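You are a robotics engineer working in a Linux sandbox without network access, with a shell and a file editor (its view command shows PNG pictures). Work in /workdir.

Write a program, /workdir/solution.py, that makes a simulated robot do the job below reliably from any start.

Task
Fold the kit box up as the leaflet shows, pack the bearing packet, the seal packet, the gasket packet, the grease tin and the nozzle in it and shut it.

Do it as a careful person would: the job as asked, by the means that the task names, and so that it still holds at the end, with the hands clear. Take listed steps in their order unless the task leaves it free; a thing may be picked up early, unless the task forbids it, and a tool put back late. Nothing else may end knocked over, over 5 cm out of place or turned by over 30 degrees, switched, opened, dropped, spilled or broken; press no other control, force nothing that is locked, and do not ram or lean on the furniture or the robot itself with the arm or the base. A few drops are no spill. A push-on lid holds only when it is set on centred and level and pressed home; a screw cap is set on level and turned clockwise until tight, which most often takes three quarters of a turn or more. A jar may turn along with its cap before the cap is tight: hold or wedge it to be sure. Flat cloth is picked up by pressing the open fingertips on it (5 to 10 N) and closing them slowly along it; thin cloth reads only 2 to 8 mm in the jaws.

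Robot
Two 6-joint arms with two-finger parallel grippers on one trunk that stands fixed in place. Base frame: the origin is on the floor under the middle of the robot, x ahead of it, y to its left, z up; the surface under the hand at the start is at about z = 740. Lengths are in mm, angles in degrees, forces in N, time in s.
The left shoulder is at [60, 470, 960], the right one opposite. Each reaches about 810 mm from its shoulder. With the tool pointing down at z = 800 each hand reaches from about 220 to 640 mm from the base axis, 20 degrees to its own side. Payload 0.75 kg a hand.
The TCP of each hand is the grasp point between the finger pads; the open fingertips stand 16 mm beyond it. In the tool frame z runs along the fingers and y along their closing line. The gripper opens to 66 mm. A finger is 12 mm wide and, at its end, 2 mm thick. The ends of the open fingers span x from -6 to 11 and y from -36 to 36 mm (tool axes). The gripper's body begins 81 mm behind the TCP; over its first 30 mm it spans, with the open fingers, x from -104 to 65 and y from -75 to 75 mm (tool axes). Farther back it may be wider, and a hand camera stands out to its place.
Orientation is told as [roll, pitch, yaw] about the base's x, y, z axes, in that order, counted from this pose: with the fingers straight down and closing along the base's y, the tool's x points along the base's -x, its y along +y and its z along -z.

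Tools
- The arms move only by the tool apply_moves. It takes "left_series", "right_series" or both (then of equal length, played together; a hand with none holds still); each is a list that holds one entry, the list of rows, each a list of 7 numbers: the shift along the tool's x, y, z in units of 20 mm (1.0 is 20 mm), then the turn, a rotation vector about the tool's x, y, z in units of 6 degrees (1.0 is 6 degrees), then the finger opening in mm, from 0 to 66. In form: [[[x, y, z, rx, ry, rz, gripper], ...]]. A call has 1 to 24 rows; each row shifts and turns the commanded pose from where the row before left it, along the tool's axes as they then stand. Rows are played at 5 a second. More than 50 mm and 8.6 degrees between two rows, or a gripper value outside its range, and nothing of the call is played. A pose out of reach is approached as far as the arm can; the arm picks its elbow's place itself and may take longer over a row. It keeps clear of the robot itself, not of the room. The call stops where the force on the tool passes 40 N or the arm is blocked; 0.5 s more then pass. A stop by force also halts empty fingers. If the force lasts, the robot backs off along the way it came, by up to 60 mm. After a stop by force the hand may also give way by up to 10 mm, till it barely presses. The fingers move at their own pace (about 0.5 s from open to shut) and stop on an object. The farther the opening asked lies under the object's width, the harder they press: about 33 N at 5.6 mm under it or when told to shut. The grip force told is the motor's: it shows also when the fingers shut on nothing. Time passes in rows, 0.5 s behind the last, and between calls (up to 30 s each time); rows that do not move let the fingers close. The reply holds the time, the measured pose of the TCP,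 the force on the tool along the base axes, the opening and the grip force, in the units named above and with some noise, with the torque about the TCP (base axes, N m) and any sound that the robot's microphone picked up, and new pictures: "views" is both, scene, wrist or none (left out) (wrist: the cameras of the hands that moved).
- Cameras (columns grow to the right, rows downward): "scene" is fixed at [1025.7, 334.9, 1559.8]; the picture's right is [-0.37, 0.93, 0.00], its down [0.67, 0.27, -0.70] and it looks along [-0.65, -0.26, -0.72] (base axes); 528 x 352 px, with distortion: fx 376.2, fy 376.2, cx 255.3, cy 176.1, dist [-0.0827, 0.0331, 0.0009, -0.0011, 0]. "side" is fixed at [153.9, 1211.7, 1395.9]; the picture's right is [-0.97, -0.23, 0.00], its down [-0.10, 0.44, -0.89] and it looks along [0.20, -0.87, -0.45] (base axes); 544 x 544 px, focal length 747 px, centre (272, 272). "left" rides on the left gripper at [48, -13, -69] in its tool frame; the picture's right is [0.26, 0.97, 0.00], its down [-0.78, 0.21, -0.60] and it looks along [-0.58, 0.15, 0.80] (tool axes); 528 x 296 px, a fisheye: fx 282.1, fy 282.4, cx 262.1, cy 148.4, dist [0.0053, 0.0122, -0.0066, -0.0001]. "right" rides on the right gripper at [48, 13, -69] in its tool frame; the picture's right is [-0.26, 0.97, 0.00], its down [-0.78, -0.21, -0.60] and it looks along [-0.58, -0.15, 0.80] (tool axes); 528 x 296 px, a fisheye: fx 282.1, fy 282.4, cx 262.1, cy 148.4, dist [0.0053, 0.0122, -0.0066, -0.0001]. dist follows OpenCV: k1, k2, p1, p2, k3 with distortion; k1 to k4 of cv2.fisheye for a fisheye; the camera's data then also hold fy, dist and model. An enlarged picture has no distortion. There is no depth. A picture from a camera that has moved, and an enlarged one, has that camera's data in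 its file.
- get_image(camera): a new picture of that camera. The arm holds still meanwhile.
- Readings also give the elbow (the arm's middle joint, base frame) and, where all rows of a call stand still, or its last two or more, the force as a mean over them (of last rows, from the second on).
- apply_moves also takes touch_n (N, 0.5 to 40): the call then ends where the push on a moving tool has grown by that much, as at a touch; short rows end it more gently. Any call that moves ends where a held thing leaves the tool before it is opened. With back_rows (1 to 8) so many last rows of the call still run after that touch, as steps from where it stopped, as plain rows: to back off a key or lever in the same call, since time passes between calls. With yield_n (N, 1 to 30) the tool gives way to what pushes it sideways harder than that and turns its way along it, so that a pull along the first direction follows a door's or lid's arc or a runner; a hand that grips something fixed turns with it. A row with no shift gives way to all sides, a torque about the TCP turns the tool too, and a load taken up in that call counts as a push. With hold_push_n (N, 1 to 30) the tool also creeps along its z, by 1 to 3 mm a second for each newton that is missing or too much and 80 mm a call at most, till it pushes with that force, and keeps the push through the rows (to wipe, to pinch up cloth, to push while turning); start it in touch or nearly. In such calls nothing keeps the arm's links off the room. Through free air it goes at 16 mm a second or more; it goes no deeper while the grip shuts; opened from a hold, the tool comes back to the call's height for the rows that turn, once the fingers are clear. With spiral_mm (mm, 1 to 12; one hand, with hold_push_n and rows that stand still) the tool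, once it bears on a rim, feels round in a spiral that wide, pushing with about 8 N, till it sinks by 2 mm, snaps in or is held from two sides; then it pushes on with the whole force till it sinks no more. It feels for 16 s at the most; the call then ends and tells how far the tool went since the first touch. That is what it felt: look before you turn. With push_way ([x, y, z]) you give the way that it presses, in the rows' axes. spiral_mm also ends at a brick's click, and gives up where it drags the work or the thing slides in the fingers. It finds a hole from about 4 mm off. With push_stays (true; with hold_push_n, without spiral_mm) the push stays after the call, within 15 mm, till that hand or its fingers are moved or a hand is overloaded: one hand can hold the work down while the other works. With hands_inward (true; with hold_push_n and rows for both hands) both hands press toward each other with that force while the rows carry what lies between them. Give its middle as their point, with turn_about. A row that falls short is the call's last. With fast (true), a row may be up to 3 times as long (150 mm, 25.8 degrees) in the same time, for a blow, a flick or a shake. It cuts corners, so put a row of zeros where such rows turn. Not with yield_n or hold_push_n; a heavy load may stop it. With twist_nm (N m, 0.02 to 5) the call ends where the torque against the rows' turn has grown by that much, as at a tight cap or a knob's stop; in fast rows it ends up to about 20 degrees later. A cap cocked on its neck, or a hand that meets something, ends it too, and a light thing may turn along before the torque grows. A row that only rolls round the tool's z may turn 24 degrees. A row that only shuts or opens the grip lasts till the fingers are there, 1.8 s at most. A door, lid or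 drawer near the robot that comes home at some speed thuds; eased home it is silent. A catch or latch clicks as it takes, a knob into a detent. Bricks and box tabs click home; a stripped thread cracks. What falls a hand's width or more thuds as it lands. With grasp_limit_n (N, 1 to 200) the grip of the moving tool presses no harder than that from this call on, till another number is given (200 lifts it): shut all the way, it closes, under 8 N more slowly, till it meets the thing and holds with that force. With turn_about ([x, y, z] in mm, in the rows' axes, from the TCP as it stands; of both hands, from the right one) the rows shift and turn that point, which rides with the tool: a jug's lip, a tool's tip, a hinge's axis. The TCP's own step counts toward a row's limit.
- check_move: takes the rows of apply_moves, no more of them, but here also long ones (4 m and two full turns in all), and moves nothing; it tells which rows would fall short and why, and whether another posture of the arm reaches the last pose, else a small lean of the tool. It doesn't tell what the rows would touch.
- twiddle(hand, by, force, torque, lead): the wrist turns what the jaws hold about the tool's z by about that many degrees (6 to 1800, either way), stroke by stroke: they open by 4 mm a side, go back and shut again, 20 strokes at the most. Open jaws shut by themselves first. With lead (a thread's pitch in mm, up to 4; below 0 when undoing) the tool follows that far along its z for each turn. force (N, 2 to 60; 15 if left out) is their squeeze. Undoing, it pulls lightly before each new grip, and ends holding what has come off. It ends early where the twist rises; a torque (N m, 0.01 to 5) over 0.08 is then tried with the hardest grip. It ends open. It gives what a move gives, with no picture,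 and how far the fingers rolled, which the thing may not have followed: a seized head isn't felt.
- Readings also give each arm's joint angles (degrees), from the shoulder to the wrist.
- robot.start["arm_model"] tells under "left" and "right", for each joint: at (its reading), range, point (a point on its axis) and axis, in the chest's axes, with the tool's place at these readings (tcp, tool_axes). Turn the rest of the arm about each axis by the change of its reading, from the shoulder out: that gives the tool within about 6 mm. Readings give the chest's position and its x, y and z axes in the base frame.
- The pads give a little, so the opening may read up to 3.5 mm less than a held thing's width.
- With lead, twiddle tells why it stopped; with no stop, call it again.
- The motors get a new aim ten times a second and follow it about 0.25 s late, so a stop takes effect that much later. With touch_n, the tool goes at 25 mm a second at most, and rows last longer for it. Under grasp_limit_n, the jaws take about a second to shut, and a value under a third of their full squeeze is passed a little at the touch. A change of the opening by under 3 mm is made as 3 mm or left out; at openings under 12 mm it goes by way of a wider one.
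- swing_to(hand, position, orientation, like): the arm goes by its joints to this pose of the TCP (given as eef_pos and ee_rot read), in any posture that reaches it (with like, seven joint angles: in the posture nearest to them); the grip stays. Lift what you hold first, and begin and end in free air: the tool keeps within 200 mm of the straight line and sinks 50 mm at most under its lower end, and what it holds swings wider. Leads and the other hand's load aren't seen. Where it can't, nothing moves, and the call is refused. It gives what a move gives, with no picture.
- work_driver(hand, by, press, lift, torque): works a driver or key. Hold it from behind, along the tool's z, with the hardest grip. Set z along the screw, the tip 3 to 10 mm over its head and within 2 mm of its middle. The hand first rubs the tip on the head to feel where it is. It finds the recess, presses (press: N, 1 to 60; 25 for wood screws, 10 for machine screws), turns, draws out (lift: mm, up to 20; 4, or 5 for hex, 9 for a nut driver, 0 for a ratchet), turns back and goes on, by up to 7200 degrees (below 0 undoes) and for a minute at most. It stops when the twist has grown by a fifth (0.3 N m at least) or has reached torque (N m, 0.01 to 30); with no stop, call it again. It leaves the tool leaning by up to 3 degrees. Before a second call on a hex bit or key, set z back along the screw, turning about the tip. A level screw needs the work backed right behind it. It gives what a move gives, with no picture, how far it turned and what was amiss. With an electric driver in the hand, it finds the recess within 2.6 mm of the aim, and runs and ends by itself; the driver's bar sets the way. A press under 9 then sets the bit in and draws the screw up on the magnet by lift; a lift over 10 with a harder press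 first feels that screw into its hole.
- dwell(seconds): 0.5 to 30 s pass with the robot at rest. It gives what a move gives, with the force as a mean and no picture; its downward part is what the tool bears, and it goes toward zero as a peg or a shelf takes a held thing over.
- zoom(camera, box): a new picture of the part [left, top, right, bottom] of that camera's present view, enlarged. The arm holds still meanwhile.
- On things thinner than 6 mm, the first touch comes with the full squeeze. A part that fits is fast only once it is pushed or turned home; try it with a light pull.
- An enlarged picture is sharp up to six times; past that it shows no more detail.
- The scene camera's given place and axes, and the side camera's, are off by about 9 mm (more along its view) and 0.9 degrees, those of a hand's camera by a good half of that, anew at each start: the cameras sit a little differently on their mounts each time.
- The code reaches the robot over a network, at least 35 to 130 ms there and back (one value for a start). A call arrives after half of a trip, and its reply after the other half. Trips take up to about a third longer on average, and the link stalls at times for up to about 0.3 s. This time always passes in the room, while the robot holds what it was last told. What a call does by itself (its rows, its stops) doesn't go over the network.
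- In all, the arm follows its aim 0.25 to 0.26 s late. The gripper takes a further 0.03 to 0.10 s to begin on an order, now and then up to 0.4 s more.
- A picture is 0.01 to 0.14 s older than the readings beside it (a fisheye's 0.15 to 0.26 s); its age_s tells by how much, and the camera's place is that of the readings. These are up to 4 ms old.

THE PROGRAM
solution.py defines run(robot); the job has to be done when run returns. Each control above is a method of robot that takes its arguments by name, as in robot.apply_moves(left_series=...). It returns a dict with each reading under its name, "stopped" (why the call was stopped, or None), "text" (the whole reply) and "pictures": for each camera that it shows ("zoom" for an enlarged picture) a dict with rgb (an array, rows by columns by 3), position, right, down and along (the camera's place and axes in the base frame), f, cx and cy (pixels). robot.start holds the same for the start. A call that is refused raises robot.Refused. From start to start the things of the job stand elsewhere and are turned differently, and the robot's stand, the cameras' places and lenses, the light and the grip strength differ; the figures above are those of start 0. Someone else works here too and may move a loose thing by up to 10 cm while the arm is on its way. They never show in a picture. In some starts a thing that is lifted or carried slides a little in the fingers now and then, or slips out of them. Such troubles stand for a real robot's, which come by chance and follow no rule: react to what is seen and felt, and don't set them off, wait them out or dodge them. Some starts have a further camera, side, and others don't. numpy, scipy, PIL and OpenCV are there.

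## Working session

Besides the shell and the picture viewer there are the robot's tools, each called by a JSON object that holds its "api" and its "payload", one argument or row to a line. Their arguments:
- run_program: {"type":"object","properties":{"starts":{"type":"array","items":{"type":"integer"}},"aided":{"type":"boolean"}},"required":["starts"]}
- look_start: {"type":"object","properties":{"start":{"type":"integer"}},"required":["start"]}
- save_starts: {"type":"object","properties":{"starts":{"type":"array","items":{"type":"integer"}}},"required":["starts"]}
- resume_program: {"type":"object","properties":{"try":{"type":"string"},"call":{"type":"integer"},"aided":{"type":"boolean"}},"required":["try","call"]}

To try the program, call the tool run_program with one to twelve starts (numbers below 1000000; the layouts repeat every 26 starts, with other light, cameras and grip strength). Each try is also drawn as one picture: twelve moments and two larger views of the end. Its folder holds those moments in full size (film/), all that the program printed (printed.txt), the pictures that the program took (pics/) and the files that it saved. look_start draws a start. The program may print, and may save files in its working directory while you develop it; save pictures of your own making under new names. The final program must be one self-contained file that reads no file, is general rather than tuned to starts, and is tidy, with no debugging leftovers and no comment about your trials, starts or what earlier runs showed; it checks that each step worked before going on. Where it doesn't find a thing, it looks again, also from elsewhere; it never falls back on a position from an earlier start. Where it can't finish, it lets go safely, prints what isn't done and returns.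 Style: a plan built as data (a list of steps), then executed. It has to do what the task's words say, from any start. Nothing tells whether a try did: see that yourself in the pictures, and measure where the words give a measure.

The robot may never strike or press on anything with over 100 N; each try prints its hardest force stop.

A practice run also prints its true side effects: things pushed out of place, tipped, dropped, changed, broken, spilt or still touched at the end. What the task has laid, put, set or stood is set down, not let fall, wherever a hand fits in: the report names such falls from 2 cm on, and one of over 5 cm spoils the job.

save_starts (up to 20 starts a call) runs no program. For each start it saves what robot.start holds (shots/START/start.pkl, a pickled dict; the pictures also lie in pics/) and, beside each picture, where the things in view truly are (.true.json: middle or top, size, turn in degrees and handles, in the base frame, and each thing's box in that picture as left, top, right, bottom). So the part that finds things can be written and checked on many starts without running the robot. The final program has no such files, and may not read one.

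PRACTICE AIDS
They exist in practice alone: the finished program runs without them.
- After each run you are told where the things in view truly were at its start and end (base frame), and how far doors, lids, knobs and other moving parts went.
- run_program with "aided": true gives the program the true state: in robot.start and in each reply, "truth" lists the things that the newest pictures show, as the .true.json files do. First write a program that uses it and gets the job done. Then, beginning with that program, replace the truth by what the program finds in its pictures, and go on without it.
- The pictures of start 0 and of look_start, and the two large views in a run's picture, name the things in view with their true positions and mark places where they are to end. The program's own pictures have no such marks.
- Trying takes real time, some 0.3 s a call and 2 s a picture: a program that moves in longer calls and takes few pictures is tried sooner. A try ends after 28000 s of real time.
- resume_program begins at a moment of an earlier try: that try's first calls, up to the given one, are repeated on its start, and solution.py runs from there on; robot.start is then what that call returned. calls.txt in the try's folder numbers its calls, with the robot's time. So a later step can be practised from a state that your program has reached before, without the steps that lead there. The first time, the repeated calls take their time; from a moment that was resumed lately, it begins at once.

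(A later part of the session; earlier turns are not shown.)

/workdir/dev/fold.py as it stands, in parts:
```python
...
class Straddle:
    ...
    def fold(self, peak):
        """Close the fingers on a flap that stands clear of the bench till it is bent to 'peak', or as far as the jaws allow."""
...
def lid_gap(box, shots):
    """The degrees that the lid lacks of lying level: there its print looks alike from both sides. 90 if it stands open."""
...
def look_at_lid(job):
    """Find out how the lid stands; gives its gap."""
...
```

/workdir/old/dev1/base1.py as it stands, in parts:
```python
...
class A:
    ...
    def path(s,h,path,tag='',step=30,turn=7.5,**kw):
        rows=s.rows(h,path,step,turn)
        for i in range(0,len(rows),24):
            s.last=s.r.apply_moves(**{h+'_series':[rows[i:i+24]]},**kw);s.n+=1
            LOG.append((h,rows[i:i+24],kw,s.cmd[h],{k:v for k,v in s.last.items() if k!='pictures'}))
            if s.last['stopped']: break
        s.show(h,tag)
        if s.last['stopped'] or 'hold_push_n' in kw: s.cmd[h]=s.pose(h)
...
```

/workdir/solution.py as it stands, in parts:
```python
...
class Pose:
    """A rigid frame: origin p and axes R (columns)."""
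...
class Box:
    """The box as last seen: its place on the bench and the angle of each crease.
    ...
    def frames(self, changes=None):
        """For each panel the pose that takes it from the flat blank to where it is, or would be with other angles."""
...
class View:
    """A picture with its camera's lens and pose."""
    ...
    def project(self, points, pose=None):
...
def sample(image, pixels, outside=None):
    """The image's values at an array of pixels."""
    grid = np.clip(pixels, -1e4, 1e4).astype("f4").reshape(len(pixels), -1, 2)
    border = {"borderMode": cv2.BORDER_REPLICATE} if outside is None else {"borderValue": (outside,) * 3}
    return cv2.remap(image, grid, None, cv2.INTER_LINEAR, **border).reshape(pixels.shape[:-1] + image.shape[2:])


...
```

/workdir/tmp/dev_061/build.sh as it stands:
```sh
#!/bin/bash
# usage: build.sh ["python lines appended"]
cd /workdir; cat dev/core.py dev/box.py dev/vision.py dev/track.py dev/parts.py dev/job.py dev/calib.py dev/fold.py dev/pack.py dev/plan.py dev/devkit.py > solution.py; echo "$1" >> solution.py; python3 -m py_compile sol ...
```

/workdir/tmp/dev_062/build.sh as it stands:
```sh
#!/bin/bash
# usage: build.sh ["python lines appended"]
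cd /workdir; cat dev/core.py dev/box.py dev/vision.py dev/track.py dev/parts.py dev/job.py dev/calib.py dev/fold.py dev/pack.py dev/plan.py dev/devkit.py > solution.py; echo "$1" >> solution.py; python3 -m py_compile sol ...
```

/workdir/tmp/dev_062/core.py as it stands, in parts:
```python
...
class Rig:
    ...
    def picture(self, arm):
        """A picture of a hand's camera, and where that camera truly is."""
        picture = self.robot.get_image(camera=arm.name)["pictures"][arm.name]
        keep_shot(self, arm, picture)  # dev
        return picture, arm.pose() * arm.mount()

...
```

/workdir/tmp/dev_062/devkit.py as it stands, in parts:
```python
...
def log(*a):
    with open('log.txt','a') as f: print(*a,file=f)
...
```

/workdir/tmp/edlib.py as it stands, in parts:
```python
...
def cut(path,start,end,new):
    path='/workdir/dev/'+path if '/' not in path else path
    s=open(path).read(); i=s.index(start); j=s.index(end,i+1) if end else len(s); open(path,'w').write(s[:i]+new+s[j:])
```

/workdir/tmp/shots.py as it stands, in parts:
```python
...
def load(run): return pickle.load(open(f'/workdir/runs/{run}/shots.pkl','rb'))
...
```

```bash
cd /workdir; sed -n 380,700p dev/fold.py
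```

```text
        rig.move(arm, arm.target(), 0, rest=2, grasp_limit_n=20)
        rig.move(arm, [pose(*stage).shifted(-2 * EZ) for stage in np.linspace(start, (90, 124), 14)[1:]], push=box.way(0, -2), rest=1)
        trace(job, "raised")  # dev
        rig.move(arm, [pose(*stage) for stage in np.linspace((90, 124), (46, 108), 6)[1:]])
        unpinch(rig, arm, 44, 40)
        lift_off(rig, job.aft)
        job.look(arm)
    if box.angles["front wall"] < 25:
        raise Failed("the front wall doesn't stay up")


def roll_wall_over(job, x):
    """Stand the front wall up with one fingertip and fold the inner wall down over the ears with the other, then squeeze the two together."""
    rig, box, arm = job.rig, job.box, job.fore
    wall, top, inner = (box.angles[name] for name in FRONT)
    axes = tool_axes(-EZ, box.way(-1, 0))

    def stage(wall, top, inner, up, lean=None, opening=66):
        frames = box.frames(dict(zip(FRONT, (wall, top, inner))))
        outer = frames["front wall"](vec(x, 81.5 + up, 0))
        across = frames["inner wall"](vec(x, 165, 0)) - outer if lean is None else opening * box.way(0, *cos_sin(180 - lean))
        return placed(outer + across / 2, tool_axes(np.cross(box.way(box.flip, 0), across), box.way(-1, 0)), TIP), np.linalg.norm(across)

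    def steady(push):
        for _ in range(2):
            miss = (arm.target()(TIP) - arm.pose()(TIP)) @ box.way(0, 1)
            trace(job, f"steady {push @ box.way(0, 1):.1f}")  # dev
            if abs(miss) < 2:
                break
            push = push + box.way(0, np.clip(miss / 3.5, -1.5, 1.5))
            rig.move(arm, arm.target(), push=push, rest=2)
        return push

    lean = float(np.clip(46 + 0.6 * (76 - top - inner), 38, 56))
    way = [stage(angle, top, inner, 42, lean)[0] for angle in np.linspace(wall - 12, 83, 12)]
    rig.travel(arm, way[0].shifted(-50 * way[0].R[:, 2]), 66)
    rig.move(arm, way[0], pace=12)
    rig.move(arm, way[1:], push=[box.way(0, -force) for force in np.linspace(0.2, 2, 11)], rest=2)
    rig.move(arm, way[-1], 45, push=steady(arm.push), rest=2, grasp_limit_n=30)
    last = (83, top, inner, 42)
    for corner, change in (((80, max(top, 13), 117 - max(top, 13), 42), (0, 2.4, -2.5)), ((82, 15, 116, 38), (0, 0, -1.5)),
                           ((85, 17, 125, 33), (0, 0, 0)), ((90, 20, 132, 27), (0, -1, 0))):
        (poses, openings), last = zip(*(stage(*each) for each in np.linspace(last, corner, 6))), corner
        rig.move(arm, list(poses), list(openings), push=[arm.push + share * box.way(*change) for share in np.linspace(0.2, 1, 6)], rest=2)
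        steady(arm.push)
    for opening, height in ((22, 22), (16, 20), (11, 19), (9, 18)):
        grasp = placed(box.at(x, 83 - opening / 2, height), axes, TIP)
        rig.move(arm, grasp, opening - 7, pace=2, push=-6 * EZ, rest=2, grasp_limit_n=200)
    for _ in range(4):
        trace(job, "squeezed")  # dev
        if not 10.5 < arm.width < 24:
            break
        rig.move(arm, grasp, arm.width + 6, push=-9 * EZ, rest=3)
        rig.move(arm, grasp, 0, push=-9 * EZ, rest=4)
    if not 6 < arm.width < 15:
        raise Failed("the inner wall hasn't come down over the ears")


def press_tabs_home(job):
    """Press on the doubled wall's top with one hand while the other squeezes and loosens it, till the tabs click."""
    rig, box, fore, aft = job.rig, job.box, job.fore, job.aft
    axes, seen_at, crest, landed = tool_axes(leaning(box.way(1, 0.35), 28), box.way(0.35, -1)), fore.pose().p, 79.0, False
    hold = fore.eased()
    rig.travel(aft, placed(box.at(-88, 36, 103), axes, TIP), 0)
    for press in (30, 32, 34, 29, 35, 32, 35, 32):
        try:
            rig.move(fore, hold, 15, rest=2, grasp_limit_n=5)
            rig.move(fore, hold, 0, rest=8, grasp_limit_n=5)
            if not landed:
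                top = placed(box.at(-68, crest + (fore.pose().p - seen_at) @ box.way(0, 1), 51), axes, TIP)
                rig.move(aft, top.shifted(10 * EZ), pace=10)
                rig.settle(aft)
                rig.move(aft, top, pace=3, rest=1)
            for force in (12, press):
                rig.move(aft, top, push=-force * EZ, rest=3)
                across, height = (aft.pose()(TIP) - top(TIP)) @ np.column_stack([box.way(0, 1), EZ])
                landed = height > -6
                if not landed:
                    crest += 2.5 if across < 0 else -2.5
                    rig.move(aft, [aft.eased(), aft.eased().shifted(12 * EZ)], rest=1)
                    break
            trace(job, f"pressed {crest}")  # dev
            if landed:
                rig.move(fore, hold, 0, rest=5, grasp_limit_n=30)
                rig.move(fore, hold, 14, rest=5, grasp_limit_n=5)
                if "click" in rig.heard:
                    break
                rig.move(fore, hold, 20, push=-4 * EZ, rest=4)
                rig.move(aft, top, push=-2 * EZ, rest=1)
                rig.move(fore, hold, 0, rest=5, grasp_limit_n=30)
                trace(job, "again")  # dev
        except Stopped:
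            pass
    rig.move(aft, [aft.eased(), aft.eased().shifted(17 * EZ)], rest=1)
    rig.move(fore, hold, 24, rest=2)
    lift_off(rig, aft)
    lift_off(rig, fore)


def lock_front_wall(job):
    """Fold the wall's top and the inner wall down over the ears, and lock the tabs in the base."""
    rig, box = job.rig, job.box
    job.finished |= set(TRAY)
    if box.angles["front wall"] < 85:
        centre_box(job)
        job.make_way(job.aft)
        hold_down(rig, {job.aft: prop_pose(job.aft, box.at(0, -110, CARD))}, 22)
        sprung = {"front wall": 52, "wall top": max(box.angles["wall top"], 12), "inner wall": 82, **{name: box.angles[name] for name in TRAY}}
        try:
            rig.heard = ""
            roll_wall_over(job, 45)
            lift_off(rig, job.aft)
            box.angles.update(TRAY, **dict(zip(FRONT, (91, 59, 121))))
            job.finished |= set(FRONT)
            sprung["wall top"] = 38
            job.look(job.aft, -110)
            press_tabs_home(job)
            if "click" not in rig.heard:
                raise Failed("the tabs haven't clicked")
        finally:
            job.finished -= set(FRONT)
            box.angles.update(sprung)
            job.expect({**LOCKED, **TRAY} if "click" in rig.heard else sprung)
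        job.look(job.fore)
    if box.angles["front wall"] < 85:
        raise Failed("the front wall hasn't locked")
    box.angles.update(LOCKED)
    job.finished |= set(FRONT)


# ---------------------------------------------------------------- the back wall and the lid

RAISED = {"back wall": 37, "lid": 8}
SPRUNG = {"back wall": 50, "lid": 53}
SHUT = {"back wall": 88, "lid": 92}


def crease_flap(job):
    """Fold the lid's flap up, and back a little if it stands too steep to rub on the front wall and hold the lid."""
    rig, box, arm = job.rig, job.box, job.aft
    raise_flap(job, "lid flap", 126, 57)
    if box.angles["lid flap"] > 79:
        way = [stand_pose(box, box.base().inverse()(box.frames({"lid flap": angle})["lid flap"](vec(0, -314, CARD))), -1, 20)
               for angle in np.linspace(box.angles["lid flap"] + 25, 36, 10)]
        job.make_way(job.fore)
        hold_down(rig, {job.fore: prop_pose(job.fore, box.at(0, -20, CARD))}, 14)
        job.expect({"lid flap": 68})
        rig.travel(arm, way[0].shifted(50 * EZ), 0)
        rig.move(arm, way, pace=12, rest=2)
        rig.move(arm, way[::-3] + [way[0].shifted(50 * EZ)])
        lift_off(rig, job.fore)
        job.look(arm)
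    if box.angles["lid flap"] > 84:
        raise Failed("the flap stands too steep")


def on_lid(box, wall, lid, back, lean=25):
    """Steep shut fingers with their tips on the lid's outside, so far from its crease."""
    return stand_pose(box, box.base().inverse()(box.frames({"back wall": wall, "lid": lid})["lid"](vec(-25, -129 - back, 0))), 1, lean)


def behind_lid(box, wall, lid, off=0.0):
    """Steep shut fingers behind the lid's end, or on its top once it leans forward."""
    edge = box.frames({"back wall": wall, "lid": lid})["lid"](vec(-25, -282.6, -2 - off))
    c, s = cos_sin(max(wall + lid, 90))
    return stand_pose(box, box.base().inverse()(edge) + 28 * vec(0, c, -s), 1, 25)


def reach_behind(job, pose):
    job.rig.travel(job.aft, pose.shifted(job.box.way(0, -30, 90)), 0)
    job.rig.move(job.aft, [pose.shifted(job.box.way(0, -30, -5)), pose])


def push_lid(job, *corners, **options):
    """Lead the lid from behind along straight lines through (back wall, lid) angles."""
    way = [stage for a, b in zip(corners, corners[1:]) for stage in np.linspace(a, b, int(np.abs(np.subtract(b, a)).sum() / 5.5) + 2)[1:]]
    job.rig.move(job.aft, [behind_lid(job.box, *stage) for stage in way], **options)


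def raise_back_wall(job):
    """Hold the tray down, lift the lid by its near wing, then push it from behind till the back wall stands and the lid's crease gives."""
    rig, box, arm = job.rig, job.box, job.aft

    def pose(wall, lid):
        frame = box.frames({"back wall": wall, "lid": lid})["near wing"]
        return placed(frame(vec(-100, -225, CARD / 2)), tool_axes(leaning(box.way(0, 1), 40 - 0.5 * (wall + lid)), box.way(0, -1)), TIP)

    job.finished |= {"lid flap", "near wing", "far wing"}
    if box.angles["back wall"] < 10:
        centre_box(job, arm)
    job.make_way(job.fore)
    hold_down(rig, {job.fore: stand_pose(box, (45, 27, CARD), -1, 20)}, 22)
    if box.angles["back wall"] < 20:
        job.expect({"back wall": 25, "lid": 0})
        pinch(rig, arm, pose(box.angles["back wall"], box.angles["lid"]), 36, 14, 55)
        pulls = [np.interp(i, (0, 1, 6), (1, 2.5, 0.7)) * EZ for i in range(13)]
        rig.move(arm, [pose(wall, 3) for wall in np.linspace(box.angles["back wall"], 66, 14)[1:]], push=pulls, rest=1)
        trace(job, "lifted")  # dev
        rig.move(arm, [pose(wall, 0) for wall in np.linspace(66, 30, 7)[1:]])
        unpinch(rig, arm, 30, 55)
        job.look(arm)
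        if box.angles["back wall"] < 12:
            raise Failed("the back wall's crease hasn't given")
    reach_behind(job, behind_lid(box, box.angles["back wall"], box.angles["lid"]))
    job.expect(RAISED)
    push_lid(job, (box.angles["back wall"], box.angles["lid"]), (90, 0), rest=1)
    push_lid(job, (90, 0), (90, 28), push=box.way(0, 2), rest=1)
    trace(job, "broken")  # dev
    push_lid(job, (90, 28), (90, 8), (40, 6))
    rig.move(arm, [arm.target().shifted(box.way(0, -25)), arm.target().shifted(box.way(0, -30, 70))])
    box.angles.update(job.guesses[0])
    lift_off(rig, job.fore)
    job.look(arm)
    if box.angles["back wall"] < 20:
        raise Failed("the back wall doesn't stay up")


def lid_gap(box, shots):
    """The degrees that the lid lacks of lying level: there its print looks alike from both sides. 90 if it stands open."""
    spots = np.dstack([*np.meshgrid(np.arange(-62.0, 63), np.arange(-255.0, -150)), np.zeros((105, 125))])
    views = [(View(picture, pose), np.dstack([picture["rgb"].mean(2), fingers]).astype("f4")) for picture, pose, fingers in shots[:2]]

    def likeness(gap):
        points = box.frames({"back wall": 88, "lid": 92 - gap})["lid"](spots)
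        patches = [sample(image, view.project(points)) for view, image in views]
        clear = ndimage.maximum_filter(patches[0][..., 1] + patches[1][..., 1], 17) < 0.1
        a, b = ((cv2.GaussianBlur(patch, (0, 0), 1.5) - cv2.GaussianBlur(patch, (0, 0), 4))[clear, 0] for patch in patches)
        return a @ b / (np.linalg.norm(a) * np.linalg.norm(b) + 1e-6)

    score, gap = max((likeness(gap), gap) for gap in np.arange(-6.0, 15))
    log("   lid", round(float(score), 2), gap)  # dev
    return gap if score > 0.42 else 90.0


def look_at_lid(job):
    """Find out how the lid stands; gives its gap."""
    job.expect(SHUT, SPRUNG)
    gap = lid_gap(job.box, job.look(job.fore, 0))
    if gap < 90:
        job.box.angles.update(SHUT, lid=92 - gap)
    else:
        job.expect(SPRUNG, RAISED)
        job.look(job.aft)
    return gap


def lower_lid(job):
    """Bring the lid down from behind till the wings are in, while the other hand keeps the box from sliding."""
    rig, box, aft = job.rig, job.box, job.aft
    wall, lid = box.angles["back wall"], box.angles["lid"]
    if lid < 35:
        reach_behind(job, behind_lid(box, wall, lid))
        push_lid(job, (wall, lid), (88, max(lid, 10)), (88, 58), rest=1)
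    else:
        way = [on_lid(box, angle, 0, -6, 35) for angle in np.linspace(wall - 8, 92, 9)]
        reach_behind(job, way[0].shifted(5 * EZ))
        rig.move(aft, way, push=box.way(0, 1.5), rest=1)
        rig.move(aft, [on_lid(box, 90, 64, back, 35) for back in (2, 15, 45)] + [behind_lid(box, 88, 66)], pace=7, rest=1)


def tuck_flap(job):
    """Bend the lid's flap back with one hand and lower the lid with the other, till the flap's edge is behind the front wall."""
    rig, box, fore, aft = job.rig, job.box, job.fore, job.aft

    def pose(lid, flap, down):
        point = box.frames({"back wall": 88, "lid": lid - 2.3, "lid flap": flap})["lid flap"](vec(20, -282.6 - down, 0))
        return stand_pose(box, box.base().inverse()(point), -1, 52)

    rig.move(fore, [fore.eased(), stand_pose(box, (20, 102, 74), -1, 52), stand_pose(box, (20, 102, 92), -1, 52)])
    push_lid(job, (88, 64), (88, 72.5), rest=1)
    if aft.pose().p[2] > aft.target().p[2] + 14:
        raise Failed("the wings don't go in")
    rig.move(fore, [pose(72.5, flap, 27) for flap in np.linspace(box.angles["lid flap"] - 12, 112, 6)], pace=8, rest=1)
    trace(job, "tucked")  # dev
    way = np.linspace((72.5, 112, 27), (83, 108, 19), 7)[1:]
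    rig.play({fore: rig.line(fore, [pose(*stage) for stage in way]), aft: rig.line(aft, [behind_lid(box, 88, stage[0]) for stage in way])}, rest=1)
    trace(job, "entered")  # dev
    rig.move(fore, stand_pose(box, (20, 120, 92), -1, 52))
    if aft.pose().p[2] > aft.target().p[2] + 14:
        raise Failed("the flap doesn't go in")


def shut_lid(job):
    """Lower the lid, tuck its flap in and press it home; see that it stays shut with the hands clear."""
    rig, box, fore, aft = job.rig, job.box, job.fore, job.aft
    gap = look_at_lid(job) if job.retrying else 90
    for presses in range(3):
        if gap <= 1 + presses:
            return
        job.make_way(fore)
        job.expect(SHUT, SPRUNG, RAISED)
        if gap == 90:
            hold_down(rig, {fore: stand_pose(box, (20, 77, 51), -1, 52)}, 6)
            lower_lid(job)
            trace(job, "half")  # dev
            tuck_flap(job)
        else:
            rig.travel(aft, behind_lid(box, 88, 72), 0)
        for push in ((0, 0, -3), (0, 0, -8), (0, -3.5, -12)):
            rig.move(aft, behind_lid(box, 89, 91, -2), pace=4, push=box.way(*push), rest=2)
        trace(job, "home")  # dev
        rig.move(aft, [aft.eased(), aft.eased().shifted(20 * EZ)], pace=3)
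        lift_off(rig, aft)
        gap = look_at_lid(job)
    if gap > 3:
        raise Failed("the lid isn't shut")
```

```bash
cd /workdir; cat dev/pack.py; cat tmp/dry.py tmp/t3.py tmp/lg.sh
```

```text
# ---------------------------------------------------------------- handling the parts

SURVEY = [(400, 330, 0), (620, 330, -10), (420, 480, 20), (400, 170, -20), (420, 480, -60)]
CARRY = 38.0
GENTLE = 8.0


def arm_for(job, part):
    return job.rig.left if part.place[1] > 0 else job.rig.right


def survey(job, arm):
    """Pictures of the bench on this arm's side, one after the other."""
    job.make_way(arm)
    for x, y, heading in SURVEY:
        job.rig.travel(arm, look_pose(arm, vec(x, y * arm.sign, BENCH_Z), 400, heading, -8), 66, rest=1)
        job.surveys.append(Survey(*job.rig.picture(arm), arm.fingers))
        yield job.surveys[-1]


def find_parts(job, *names):
    """Look over the bench for these parts, or for all, first with the arm on whose side they were."""
    parts = [job.parts[name] for name in names or job.parts]
    scores = dict.fromkeys(parts, 0.6)
    for arm in sorted(job.rig.arms, key=lambda arm: bool(names) and arm is not arm_for(job, parts[0])):
        for view in survey(job, arm):
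            for part in parts:
                score, place = view.find_part(part, vec(480, 320 * arm.sign), 280) if scores[part] < 0.88 else (0, None)
                if score > scores[part]:
                    scores[part], part.place = score, place
            if names and min(scores.values()) > 0.75:
                return
    log_parts(job, scores)  # dev
    if min(scores.values()) <= 0.6:
        raise Failed(f"the {min(scores, key=scores.get).name} isn't to be seen")


def hover_pose(grasp, back=75):
    return grasp.shifted(grasp.R @ vec(20, 0, -back))


def opening_for(part, width):
    return min(width + 12, 66) if part.floor else 66


def grasps(job, arm, part):
    """The ways to take a part, the most upright and easy first: the tool's pose and the part's width between the fingers."""
    found, others = [], job.obstacles(part)
    for heading, skew in ([(heading, 0) for heading in range(0, 360, 15)] if part.round else
                          [(heading, skew) for heading in range(0, 360, 90) for skew in (0, -12, 12, -24, 24)]):
        eye, width = turn(EZ, part.place[2] + heading + skew) @ EX, part.size[int(heading % 180 == 0)] + abs(skew) / 6
        for tilt in range(0, 55, 6):
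            point = vec(*part.place[:2], BENCH_Z + part.floor + part.tips + tilt / 12) - eye * tilt / 12
            grasp = placed(point, tool_axes(leaning(-eye, tilt), eye), TIP)
            strain = arm.strain([grasp, hover_pose(grasp), grasp.shifted(CARRY * EZ)])
            if strain < 1.02:
                cramped = max(8 - clearance(grasp, opening_for(part, width), others), 0)
                found.append((tilt + 3 * abs(skew) * width / 40 + 8 * max(strain, 0.5) + 8 * cramped + 5 * (eye @ arm.away(point) + 1),
                              grasp, width))
                break
    if not found:
        raise Failed(f"the {part.name} is out of reach")
    return [entry[1:] for entry in sorted(found, key=lambda entry: entry[0])]


def tilt_of(pose):
    return np.degrees(np.arccos(np.clip(-pose.R[2, 2], -1, 1)))


def holds(arm, width):
    return width - 9 < arm.width < width + 5 and arm.squeeze > 1.5


def come_to(job, arm, part, fits):
    """Bring the open hand over a part, looking at it on the way till it stays where it was seen. Gives the grasp and the width."""
    rig, looks = job.rig, 0
    for _ in range(8):
        choices = grasps(job, arm, part)
        grasp, width = next((choice for choice in choices if fits(*choice)), choices[0])
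        if looks == 2:
            return grasp, width
        if looks:
            rig.travel(arm, hover_pose(grasp, part.size[2] + 18), 66, rest=1)
        else:
            rig.travel(arm, hover_pose(grasp), 66, rest=1)
        score, place = Survey(*rig.picture(arm), arm.fingers).find_part(part, part.place, 24 if looks else 120)
        log_close(job, part, score, place)  # dev
        if score > 0.72:
            looks, part.place = (looks + 1) * (np.linalg.norm(place[:2] - part.place[:2]) < 20), place
        elif looks:
            looks = 0
        else:
            find_parts(job, part.name)
            if arm_for(job, part) is not arm:
                break
    raise Failed(f"the {part.name} isn't where it was")


def take(job, arm, part, fits=lambda grasp, width: True):
    """Take a part by its sides; a grasp that 'fits' is preferred. Gives the tool's pose on it and the width held."""
    rig = job.rig
    job.make_way(arm)
    if part.floor:
        grasp, width = grasps(job, arm, part)[0]
        rig.travel(arm, grasp.shifted(HOVER * EZ), opening_for(part, width))
    else:
        grasp, width = come_to(job, arm, part, fits)
    along, depth = grasp.R[:, 2], (part.size[2] - part.tips) / -grasp.R[2, 2]
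    rig.move(arm, grasp.shifted(-(depth + 10) * along), pace=12)
    rig.settle(arm)
    rig.move(arm, grasp, pace=6, rest=2)
    log("   down", part.name, (arm.pose().p - grasp.p).round(1))  # dev
    if arm.pose().p[2] > grasp.p[2] + 8:
        raise Failed(f"a finger has come down on the {part.name}")
    rig.settle(arm, 1.2)
    grasp = arm.pose()
    rig.move(arm, arm.target(), 0, rest=3, grasp_limit_n=GENTLE)
    log("   took", part.name, width, arm.width, arm.squeeze, "tilt", round(tilt_of(grasp)))  # dev
    if not holds(arm, width):
        raise Failed(f"the {part.name} isn't between the fingers")
    return grasp, width


def carrying_way(job, arm, part, grasp, goal, vias):
    """Poses that take a held part to over 'goal' by way of level points, no higher than what it passes asks."""
    corners = np.array([grasp.p[:2], *vias, goal.p[:2]])
    lengths = np.r_[0, np.cumsum(np.linalg.norm(np.diff(corners, axis=0), axis=1))] + 1e-6 * np.arange(len(corners))
    spin = (turn_of(goal.R @ grasp.R.T), turn_of(goal.R @ grasp.R.T) * (1 - 360 / (np.linalg.norm(turn_of(goal.R @ grasp.R.T)) + 1e-6)))
    others, radius, ways = job.obstacles(part), np.linalg.norm(part.shape[:, :2], axis=1).max(), []
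    for rotation in spin:
        way, heights = [], []
        for share in np.linspace(0, 1, int(max(lengths[-1] / 15, np.linalg.norm(rotation) / 6)) + 2):
            spot = [np.interp(share * lengths[-1], lengths, corners[:, k]) for k in (0, 1)]
            pose = Pose(np.r_[spot, grasp.p[2]], turn_by(rotation * share) @ grasp.R)
            under = others[np.linalg.norm(others[:, :2] - spot, axis=1) < radius + 12, 2] - BENCH_Z + 10
            height = max([CARRY, *under])
            while clearance(pose.shifted(height * EZ), arm.width, others) < 8 and height < 200:
                height += 5
            way.append(pose)
            heights.append(height)
        heights = ndimage.maximum_filter1d(heights, 3)
        heights = np.minimum(np.maximum.accumulate(heights), np.maximum.accumulate(heights[::-1])[::-1])
        ways.append([within_reach(arm, pose.shifted(height * EZ)) for pose, height in zip(way, heights)])
    return min(ways, key=lambda way: max(arm.strain(way), 1.05) + len(way) / 1000)


def within_reach(arm, pose):
    """The pose, tipped outward about the fingertips as far as the reach asks."""
    poses = [pose.about(pose(TIP), np.cross(arm.away(pose.p), EZ), tilt) for tilt in range(0, 21, 2)]
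    return next((each for each in poses if arm.strain([each]) < 0.9), pose)


def carry(job, arm, part, grasp, width, goal, vias=()):
    """Take a held part to where the tool's pose is 'goal', set it down and let go; if the way is blocked, put it back."""
    rig, way, goal = job.rig, [grasp] + carrying_way(job, arm, part, grasp, goal, vias), within_reach(arm, goal)
    log("   carry", len(way), "top", round(max(pose.p[2] for pose in way) - grasp.p[2]), "tilt", round(tilt_of(goal)))  # dev
    trouble, rig.carrying, part.lifted = None, True, True
    try:
        rig.move(arm, way[1:], pace=16)
        rig.settle(arm, 1.2)
    except Failed as stop:
        trouble, goal = stop, grasp
    finally:
        rig.carrying = False
    if not holds(arm, width):
        part.place[:2], part.floor, part.fallen = arm.pose().p[:2], 0.0, True
        raise Failed(f"the {part.name} has slipped from the fingers")
    if trouble:
        passed = int(np.argmin([np.linalg.norm(pose.p - arm.pose().p) for pose in way]))
        rig.move(arm, way[max(passed, 1):0:-1], pace=16)
    part.place = np.r_[(goal * grasp.inverse())(vec(*part.place[:2], BENCH_Z))[:2], part.place[2] + turn_of(goal.R @ grasp.R.T)[2]]
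    rig.move(arm, goal.shifted(10 * EZ), pace=10)
    rig.settle(arm, 1.5)
    rig.move(arm, goal, pace=4, rest=1)
    log("   set", part.name, (arm.pose().p - goal.p).round(1), arm.width, arm.squeeze)  # dev
    part.fallen = not holds(arm, width)
    rig.move(arm, arm.target(), min(width + 9, 66), rest=3)
    rig.move(arm, arm.target().shifted(-(part.size[2] + 40) * arm.target().R[:, 2]), pace=10)
    if trouble:
        raise trouble


def in_the_way(job, spot, margin=0.0):
    """Whether a part that stands here would be in the way of the box or of the hands that fold it."""
    point = vec(*spot[:2], BENCH_Z)
    x, y, _ = np.abs(Box(job.home).base().inverse()(point) + (0, 30, 0)) - margin
    if (x < 215 and y < 318) or (x < 130 and y < 375 and Box(job.home).base().inverse()(point)[1] < 0):
        return True
    outline = np.array(both_halves(sum(OUTLINE, [])), "f4")
    return any(cv2.pointPolygonTest(outline, tuple(box.base().inverse()(point)[:2]), True) > -55 - margin for box in way_home(job))


def free_spot(job, arm, part):
    """The nearest place for a part that is on bare bench, out of the way, in easy reach and apart from the others."""
    spots = [vec(x, y * arm.sign) for x in range(340, 581, 15) for y in range(300, 541, 15)]
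    others = [other.place[:2] for other in job.parts.values() if other is not part]
    for apart in (95, 75):
        for spot in sorted(spots, key=lambda spot: np.linalg.norm(spot - part.place[:2])):
            if (np.linalg.norm(spot - arm.shoulder[:2]) < 530 and min(np.linalg.norm(spot - other) for other in others) > apart
                    and not in_the_way(job, spot, 12)
                    and max(view.from_above(spot, 44, 4.0, 0, "bench")[0].mean() for view in job.surveys) > 0.93):
                return spot
    raise Failed(f"there is no free place for the {part.name}")


def set_aside(job, part):
    """Move a part to a free place."""
    arm = arm_for(job, part)
    free_spot(job, arm, part)
    grasp, width = take(job, arm, part)
    point, spot = vec(*part.place[:2], BENCH_Z), vec(*free_spot(job, arm, part), BENCH_Z)
    goals = [grasp.about(point, EZ, degrees).shifted(spot - point) for degrees in range(-90, 91, 10)]
    if tilt_of(grasp) < 4:
        goal = min(goals, key=lambda goal: max(arm.strain([goal]), 0.6) + (goal.R[:, 0] @ arm.away(spot)) / 10)
    else:
        goal = min(goals, key=lambda goal: max(arm.strain([goal]), 0.8) + np.linalg.norm(goal.minus(grasp)[3:]) / 200)
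    carry(job, arm, part, grasp, width, goal)


def clear_bench(job):
    """Move the parts that are in the way of the folding."""
    for _ in range(3):
        moving = [part for part in job.parts.values() if in_the_way(job, part.place)]
        if not moving:
            return
        for part in sorted(moving, key=lambda part: -abs(part.place[1])):
            set_aside(job, part)
        find_parts(job)
    raise Failed("the parts stay in the way")


def slot_of(job, part):
    return job.box.at(part.slot[0], part.slot[1] * job.box.flip, CARD)


def seen_in_box(job, part, shots):
    """Whether these pictures show the part standing inside the box; notes its place."""
    score, place = max((Survey(*shot).find_part(part, job.box.at(0, 0), 80, CARD) for shot in shots), key=lambda entry: entry[0])
    log_close(job, part, score, place)  # dev
    if score < 0.5 or np.any(np.abs(job.box.base().inverse()(vec(*place[:2], BENCH_Z))[:2]) > (68, 60)):
        return False
    if any(other is not part and other.floor and np.linalg.norm(other.place[:2] - place[:2]) < 28 for other in job.parts.values()):
        return False
    part.place, part.floor = place, CARD
    return True


def pack(job, name):
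    """Set a part down in its place in the box, and see that it stands there."""
    part, box = job.parts[name], job.box
    if part.lifted and job.retrying and seen_in_box(job, part, job.look(job.fore, 0)):
        arm = job.fore
        grasp, width = grasps(job, arm, part)[0]
        if not part.fallen or clearance(grasp, opening_for(part, width), job.obstacles(part)) < -1:
            return
    else:
        arm, part.floor = arm_for(job, part), 0.0
        if tilt_of(grasps(job, arm, part)[0][0]) > 7:
            set_aside(job, part)
    grasp, width = take(job, arm, part, lambda grasp, width: tilt_of(grasp) < 7 and width == part.size[1])
    point, slot = vec(*part.place[:2], BENCH_Z + part.floor), slot_of(job, part)
    eye = box.way(0, arm.sign * box.flip) if part.round else box.way(-1, 0)
    spin = np.degrees(np.arctan2(eye[1], eye[0]) - np.arctan2(grasp.R[1, 0], grasp.R[0, 0]))
    x, y, _ = box.base().inverse()(point)
    vias = [box.at(150, via)[:2] for via, needed in ((-360, y < -200 and x < 145), (-110, y < -130)) if needed]
    carry(job, arm, part, grasp, width, grasp.about(point, EZ, spin).shifted(slot - point), vias)
    if not seen_in_box(job, part, job.look(arm, 0)):
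        raise Failed(f"the {name} isn't in the box")
# kinematic dry run: python3 tmp/dry.py layout...
import sys,os,pickle,importlib.util,numpy as np,glob,json,traceback,time
os.makedirs('/tmp/dry',exist_ok=True);os.chdir('/tmp/dry')
sp=importlib.util.spec_from_file_location('S','/workdir/solution.py');S=importlib.util.module_from_spec(sp);sp.loader.exec_module(S)
class Mock:
    class Refused(Exception): pass
    def __init__(s):
        s.cmd={h:S.Pose([330,300*k,980],S.DOWN) for h,k in(('left',1),('right',-1))};s.w={h:66 for h in s.cmd};s.q={};s.floor=0;s.rows=0;s.start=s.reply()
    def reply(s):
        r=dict(text='',stopped=None,pictures={k:{} for k in('scene','left','right','zoom')})
        for h,c in s.cmd.items():
            q=S.inverse(h,c,s.q.get(h))
            if q is None: S.log('MOCK: command out of reach',h,c.p.round());q=s.q[h]
            else: q=q+S.sag(q)
            s.q[h]=q;P=S.forward(h,q)
            r.update({h+'_joint angles':np.insert(q,2,0),h+'_eef_pos':P.p,h+'_ee_rot':S.Rotation.from_matrix(P.R@S.DOWN).as_euler('xyz',degrees=True),h+'_width':max(s.w[h],7),h+'_gripper_force':9,h+'_wrist_force':[0,0,0]})
        return r
    def apply_moves(s,**k):
        for h in s.cmd:
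            for row in k.get(h+'_series',[[]])[0]:
                c=s.cmd[h];s.cmd[h]=S.Pose(c.p+c.R@np.array(row[:3])*20,c.R@S.turn_by(np.array(row[3:6])*6));s.w[h]=row[6];assert 0<=row[6]<=66;s.rows+=1
        return s.reply()
    def swing_to(s,hand,position,orientation,like): s.cmd[hand]=S.Pose(position,S.Rotation.from_euler('xyz',orientation,degrees=True).as_matrix()@S.DOWN);return s.reply()
    def __getattr__(s,n): return lambda **k:s.reply()
S.print=lambda *a,**k:print(*a,**k) if k else 0;S.JOINT_FRICTION*=0;S.keep_shot=lambda *a:0;S.checkpoint=lambda *a:0;S.holds=lambda *a:True;S.Sight=lambda *a:0;S.log_look=lambda *a:0
def track(box,sights,loose,worked,reach,swing):
    for (n,*_) in worked:
        if n.endswith(('side','wing','flap')) and box.angles[n]>=65 and box.angles[n]<80: box.angles[n]=83 if 'side' in n else 88
        if n=='inner wall' and box.angles[n]>=65: box.angles[n]=59
    box.place=box.place+RNG.normal(size=3)*(5,5,.7)
    return box,1.0
S.track_box=track
class Sv:
    def __init__(s,*a): pass
    def find_part(s,part,m,reach,floor=0): return .9,(TR[part.name] if part.place is None else part.place).copy()
    def from_above(s,*a): return [np.ones(3)]
S.Survey=Sv;S.lid_gap=lambda *a:0;ph=S.press_tabs_home
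def pth(job): job.rig.heard='click';ph(job)
S.press_tabs_home=pth
rt=S.Arm.rows_to;warn=[0]
def rows_to(s,q,*a):
    P=S.forward(s.name,q)
    if q[4]<6 or np.abs(q-s.goal).max()>25 or (P.p[0]<235 and P.p[2]<840 and abs(P.p[1])<330):
        warn[0]+=1
        if warn[0]%10==1: S.log('MOCK: wrist/platform',s.name,q.round(),P.p.round())
    return rt(s,q,*a)
S.Arm.rows_to=rows_to
def first(job):
    for a in job.rig.arms: job.rig.swing(a,S.rest_pose(a))
    job.adopt(S.Box(TR['kit box']));job.calibrated=True
S.PLAN[0]=('a',first);S.PLAN[1]=('b',lambda job:0);S.TRIES=1
for L in sys.argv[1:]:
    RNG=np.random.default_rng(int(L));TR={}
    for f in glob.glob(f'/workdir/shots/{L}/pics/*.true.json'):
        for t in json.load(open(f))['things']:
            if 'centre' in t: TR[t['name']]=np.r_[t['centre'][:2],S.wrap(t.get('yaw',0)+(180 if t['name']=='kit box' else 90 if 'gasket' in t['name'] else 0))]
    for n in S.kit(): TR.setdefault(n,S.vec(480,400 if 'pack' in n else -420,0))
    if os.path.exists('log.txt'): os.remove('log.txt')
    m=Mock();t0=time.time();S.run(m);t=open('log.txt').read();i=t.find('Traceback');os.replace('log.txt',f'log{L}.txt')
    step='';out=[]
    for l in t.split('\n'):
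        if l.startswith('=='): step=l.split()[1]
        if any(k in l for k in('MOCK','TROUBLE','tight')) and sum(o.startswith(step+':') for o in out)<2: out.append(step+':'+l.strip()[:230])
    print(L,t.split('\n')[-2],'rows',m.rows,'tops',[l.split()[3]+'/'+l.split()[5] for l in t.split('\n') if l.startswith('   carry')],*['\n   '+o for o in out])
    if i>=0: print('\n'.join(l[:150] for l in t[i:].split('\n') if not l.strip().startswith(('~','^')))[-700:])
import sys,pickle,importlib.util,numpy as np,cv2,os
os.chdir('/tmp/dry')
sp=importlib.util.spec_from_file_location('S','/workdir/solution.py');S=importlib.util.module_from_spec(sp);sp.loader.exec_module(S)
def gapfit(box,views):
    xs,ys=np.meshgrid(np.arange(-62,63.),np.arange(-268,-143.))
    greys=[v.rgb.mean(2).astype('f4') for v in views];out=[];ims=[]
    for gap in np.arange(-6,16.):
        pts=box.frames({'back wall':88,'lid':92-gap})['lid'](np.dstack([xs,ys,xs*0]))
        a,b=[S.sample(g,v.project(pts),0) for g,v in zip(greys,views)];ims.append(np.hstack([a,b]))
        a,b=[cv2.GaussianBlur(i,(0,0),1.5)-cv2.GaussianBlur(i,(0,0),5) for i in (a,b)]
        out.append((np.corrcoef(a.ravel(),b.ravel())[0,1],gap))
    k=int(np.argmax([o[0] for o in out]));return out[k],ims[k]
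tiles=[]
for r in sys.argv[1:]:
    sh=pickle.load(open(f'/workdir/runs/{r}/shots.pkl','rb'))
    for i,e in enumerate(sh):
        if e[0]=='look' and (e[5][0].get('lid')==91 or e[4]['lid']>70):
            pics=sh[i-e[2]:i][:2];fi=pickle.load(open(f'/workdir/runs/{r}/ck2.pkl','rb'))['arms'][pics[0][1]]['fingers'];kn=pics[-1][5]
            S.log=lambda *a:print(*a,end=' ')
            S.lid_gap(S.Box(e[3],e[4]),[(dict(p[2],rgb=cv2.imdecode(p[3],1)),S.Pose(*p[4]),fi) for p in pics]);print('true %.1f'%(180-kn['kit box back wall']['now']-kn['kit box lid']['now']),end=';')
#!/bin/bash
# lg.sh run_start from to [drop-regex of angle names] : compact log
sed -n "/^== $2 /,/^== $3 /p" /workdir/runs/$1/log.txt | grep -v "slide miss" | sed -E "s/ (${4:-FBE|NBE})=[-0-9\/!na]*//g; s/ e \[[^]]*\]//; s/hand out of reach, approached as far as the arm can//; s/: the force on the tool passed its limit at//; s/\(the readings.*//; s/; the commanded pose.*//; s/fold the wall top and the inner wall down till the tabs click/lock/; s/\[ +/[/g; s/ +/ /g" | cut -c1-${W:-160}
```

```bash
cd /workdir; ls runs | tail -8
```

```text
061_start15
061_start2
061_start5
062_start1
062_start10
062_start17
062_start24
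062_start7
```

```bash
cd /workdir; mkdir -p /tmp/dry; cat > tmp/t4.py <<'E'
import sys,pickle,importlib.util,numpy as np,cv2,os
os.chdir('/tmp/dry')
sp=importlib.util.spec_from_file_location('S','/workdir/solution.py');S=importlib.util.module_from_spec(sp);sp.loader.exec_module(S)
tiles=[]
for r in sys.argv[1:]:
    sh=pickle.load(open(f'/workdir/runs/{r}/shots.pkl','rb'))
    for i,e in enumerate(sh):
        if e[0]=='look' and (e[5][0].get('lid') in (91,92) or e[4]['lid']>70):
            pics=sh[i-e[2]:i][:2];fi=pickle.load(open(f'/workdir/runs/{r}/ck2.pkl','rb'))['arms'][pics[0][1]]['fingers'];kn=pics[-1][5]
            box=S.Box(e[3],e[4])
            spots=np.dstack([*np.meshgrid(np.arange(-62.0,63),np.arange(-255.0,-150)),np.zeros((105,125))])
            pts=box.frames({'back wall':88,'lid':92})['lid'](spots)
            row=[]
            for p in pics:
                v=S.View(dict(p[2],rgb=cv2.imdecode(p[3],1)),S.Pose(*p[4]))
                im=S.sample(v.rgb,v.project(pts)).copy();m=S.sample(fi,v.project(pts))
                im[m>0.1,2]=255;row.append(im[...,::-1])
            tiles.append(np.vstack(row))
cv2.imwrite('/workdir/tmp/o.png',cv2.resize(np.hstack(tiles),None,fx=1.5,fy=1.5))
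E
python3 tmp/t4.py 062_start{1,17,24,7}; python3 tmp/t3.py 062_start{1,17,24,7}
```

```text
   lid 0.63 -3.0 true -2.5;   lid 0.75 -2.0 true -2.5;   lid 0.89 -2.0 true -2.5;   lid 0.53 -3.0 true -2.5;   lid 0.77 10.0 true 9.3;   lid 0.55 9.0 true 9.3;   lid 0.22 0.0 true 3.6;   lid 0.77 4.0 true 3.6;   lid 0.27 -2.0 true -1.2;
```

View /workdir/tmp/o.png

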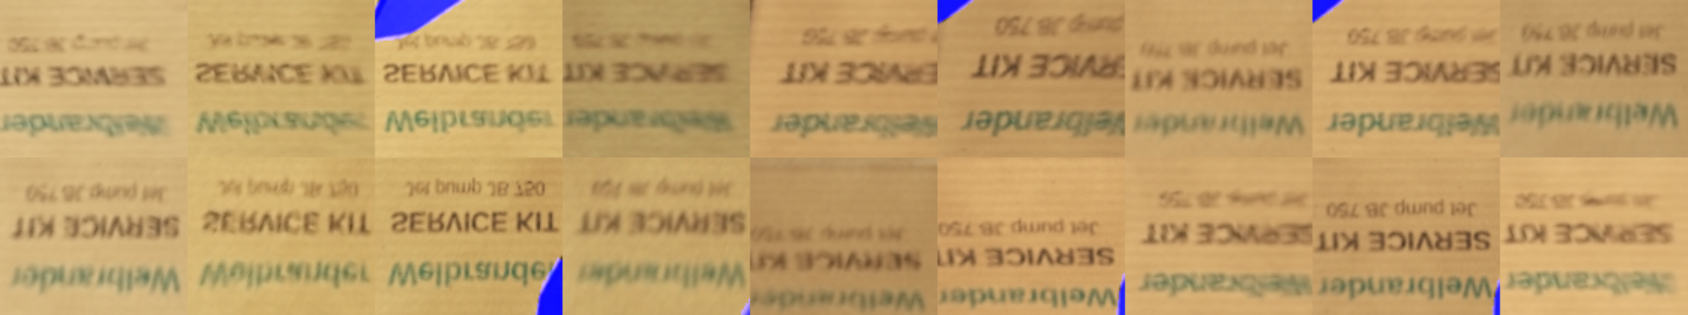

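```bash
cd /workdir; cat tmp/edlib.py; cat > tmp/ed5.py <<'E'
import sys;sys.path.insert(0,'tmp')
from edlib import *
cut('dev/fold.py','def lid_gap(','def look_at_lid(','''def lid_gap(box, shots):
    """The degrees that the lid lacks of lying level: there its print looks alike from both sides. 90 if it stands open."""
    spots = np.dstack([*np.meshgrid(np.arange(-66.0, 67), np.arange(-259.0, -146)), np.zeros((113, 133))])
    views = [(View(picture, pose), np.dstack([picture["rgb"].mean(2), fingers]).astype("f4")) for picture, pose, fingers in shots[:2]]
    slips = np.hypot(*np.meshgrid(np.arange(-5, 6), np.arange(-5, 6)))

    def likeness(gap):
        points = box.frames({"back wall": 88, "lid": 92 - gap})["lid"](spots)
        patches = [sample(image, view.project(points)) for view, image in views]
        a, b = ((cv2.GaussianBlur(patch, (0, 0), 1.5) - cv2.GaussianBlur(patch, (0, 0), 4))[..., 0]
                * (ndimage.maximum_filter(patch[..., 1], 17) < 0.1) for patch in patches)
        return np.max(cv2.matchTemplate(a, b[5:-5, 5:-5], cv2.TM_CCORR_NORMED) - 0.006 * slips**2)

    score, gap = max((likeness(gap), gap) for gap in np.arange(-6.0, 15))
    log("   lid", round(float(score), 2), gap)  # dev
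    return gap if score > 0.42 else 90.0


''')
E
python3 tmp/ed5.py; dev/build.sh; python3 tmp/t3.py 061_start{0,2,5,10,15} 062_start{1,10,17,24,7} | tr ';' '\n'
```

```text
def sub(path,a,b,n=1):
    path='/workdir/dev/'+path if '/' not in path else path
    s=open(path).read(); assert s.count(a)>=1,(path,a); assert n!=1 or s.count(a)==1,(path,a,s.count(a)); open(path,'w').write(s.replace(a,b))
def cut(path,start,end,new):
    path='/workdir/dev/'+path if '/' not in path else path
    s=open(path).read(); i=s.index(start); j=s.index(end,i+1) if end else len(s); open(path,'w').write(s[:i]+new+s[j:])
   lid 0.83 -3.0 true -2.5
   lid 0.81 -3.0 true -2.4
   lid 0.86 4.0 true 4.0
   lid 0.86 4.0 true 4.0
   lid 0.81 2.0 true 3.1
   lid 0.85 2.0 true 2.2
   lid 0.84 1.0 true 2.3
   lid 0.86 -3.0 true -2.5
   lid 0.07 4.0 true 78.6
   lid 0.86 -2.0 true -2.5
   lid 0.91 -2.0 true -2.5
   lid 0.82 -3.0 true -2.5
   lid 0.84 9.0 true 9.3
   lid 0.87 9.0 true 9.3
   lid 0.75 3.0 true 3.6
   lid 0.9 4.0 true 3.6
   lid 0.78 -2.0 true -1.2
```

```bash
cd /workdir; sed -i "s/box.angles\[n\]=83 if 'side' in n else 88/box.angles[n]=83 if 'side' in n else 88 if 'wing' in n or box.angles[n]==65 else 70/" tmp/dry.py; time python3 tmp/dry.py 0 15
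```

```text
0 END @873 7s cpu 8 rows 6952 tops ['38/0', '59/0', '59/0', '59/0', '88/0', '93/0']
15 END @1002 16s cpu 16 rows 8033 tops ['38/0', '38/0', '38/0', '38/0', '38/0', '100/0', '68/0', '88/0', '59/0', '59/0']
real	0m16.427s
user	0m16.463s
sys	0m0.068s
```

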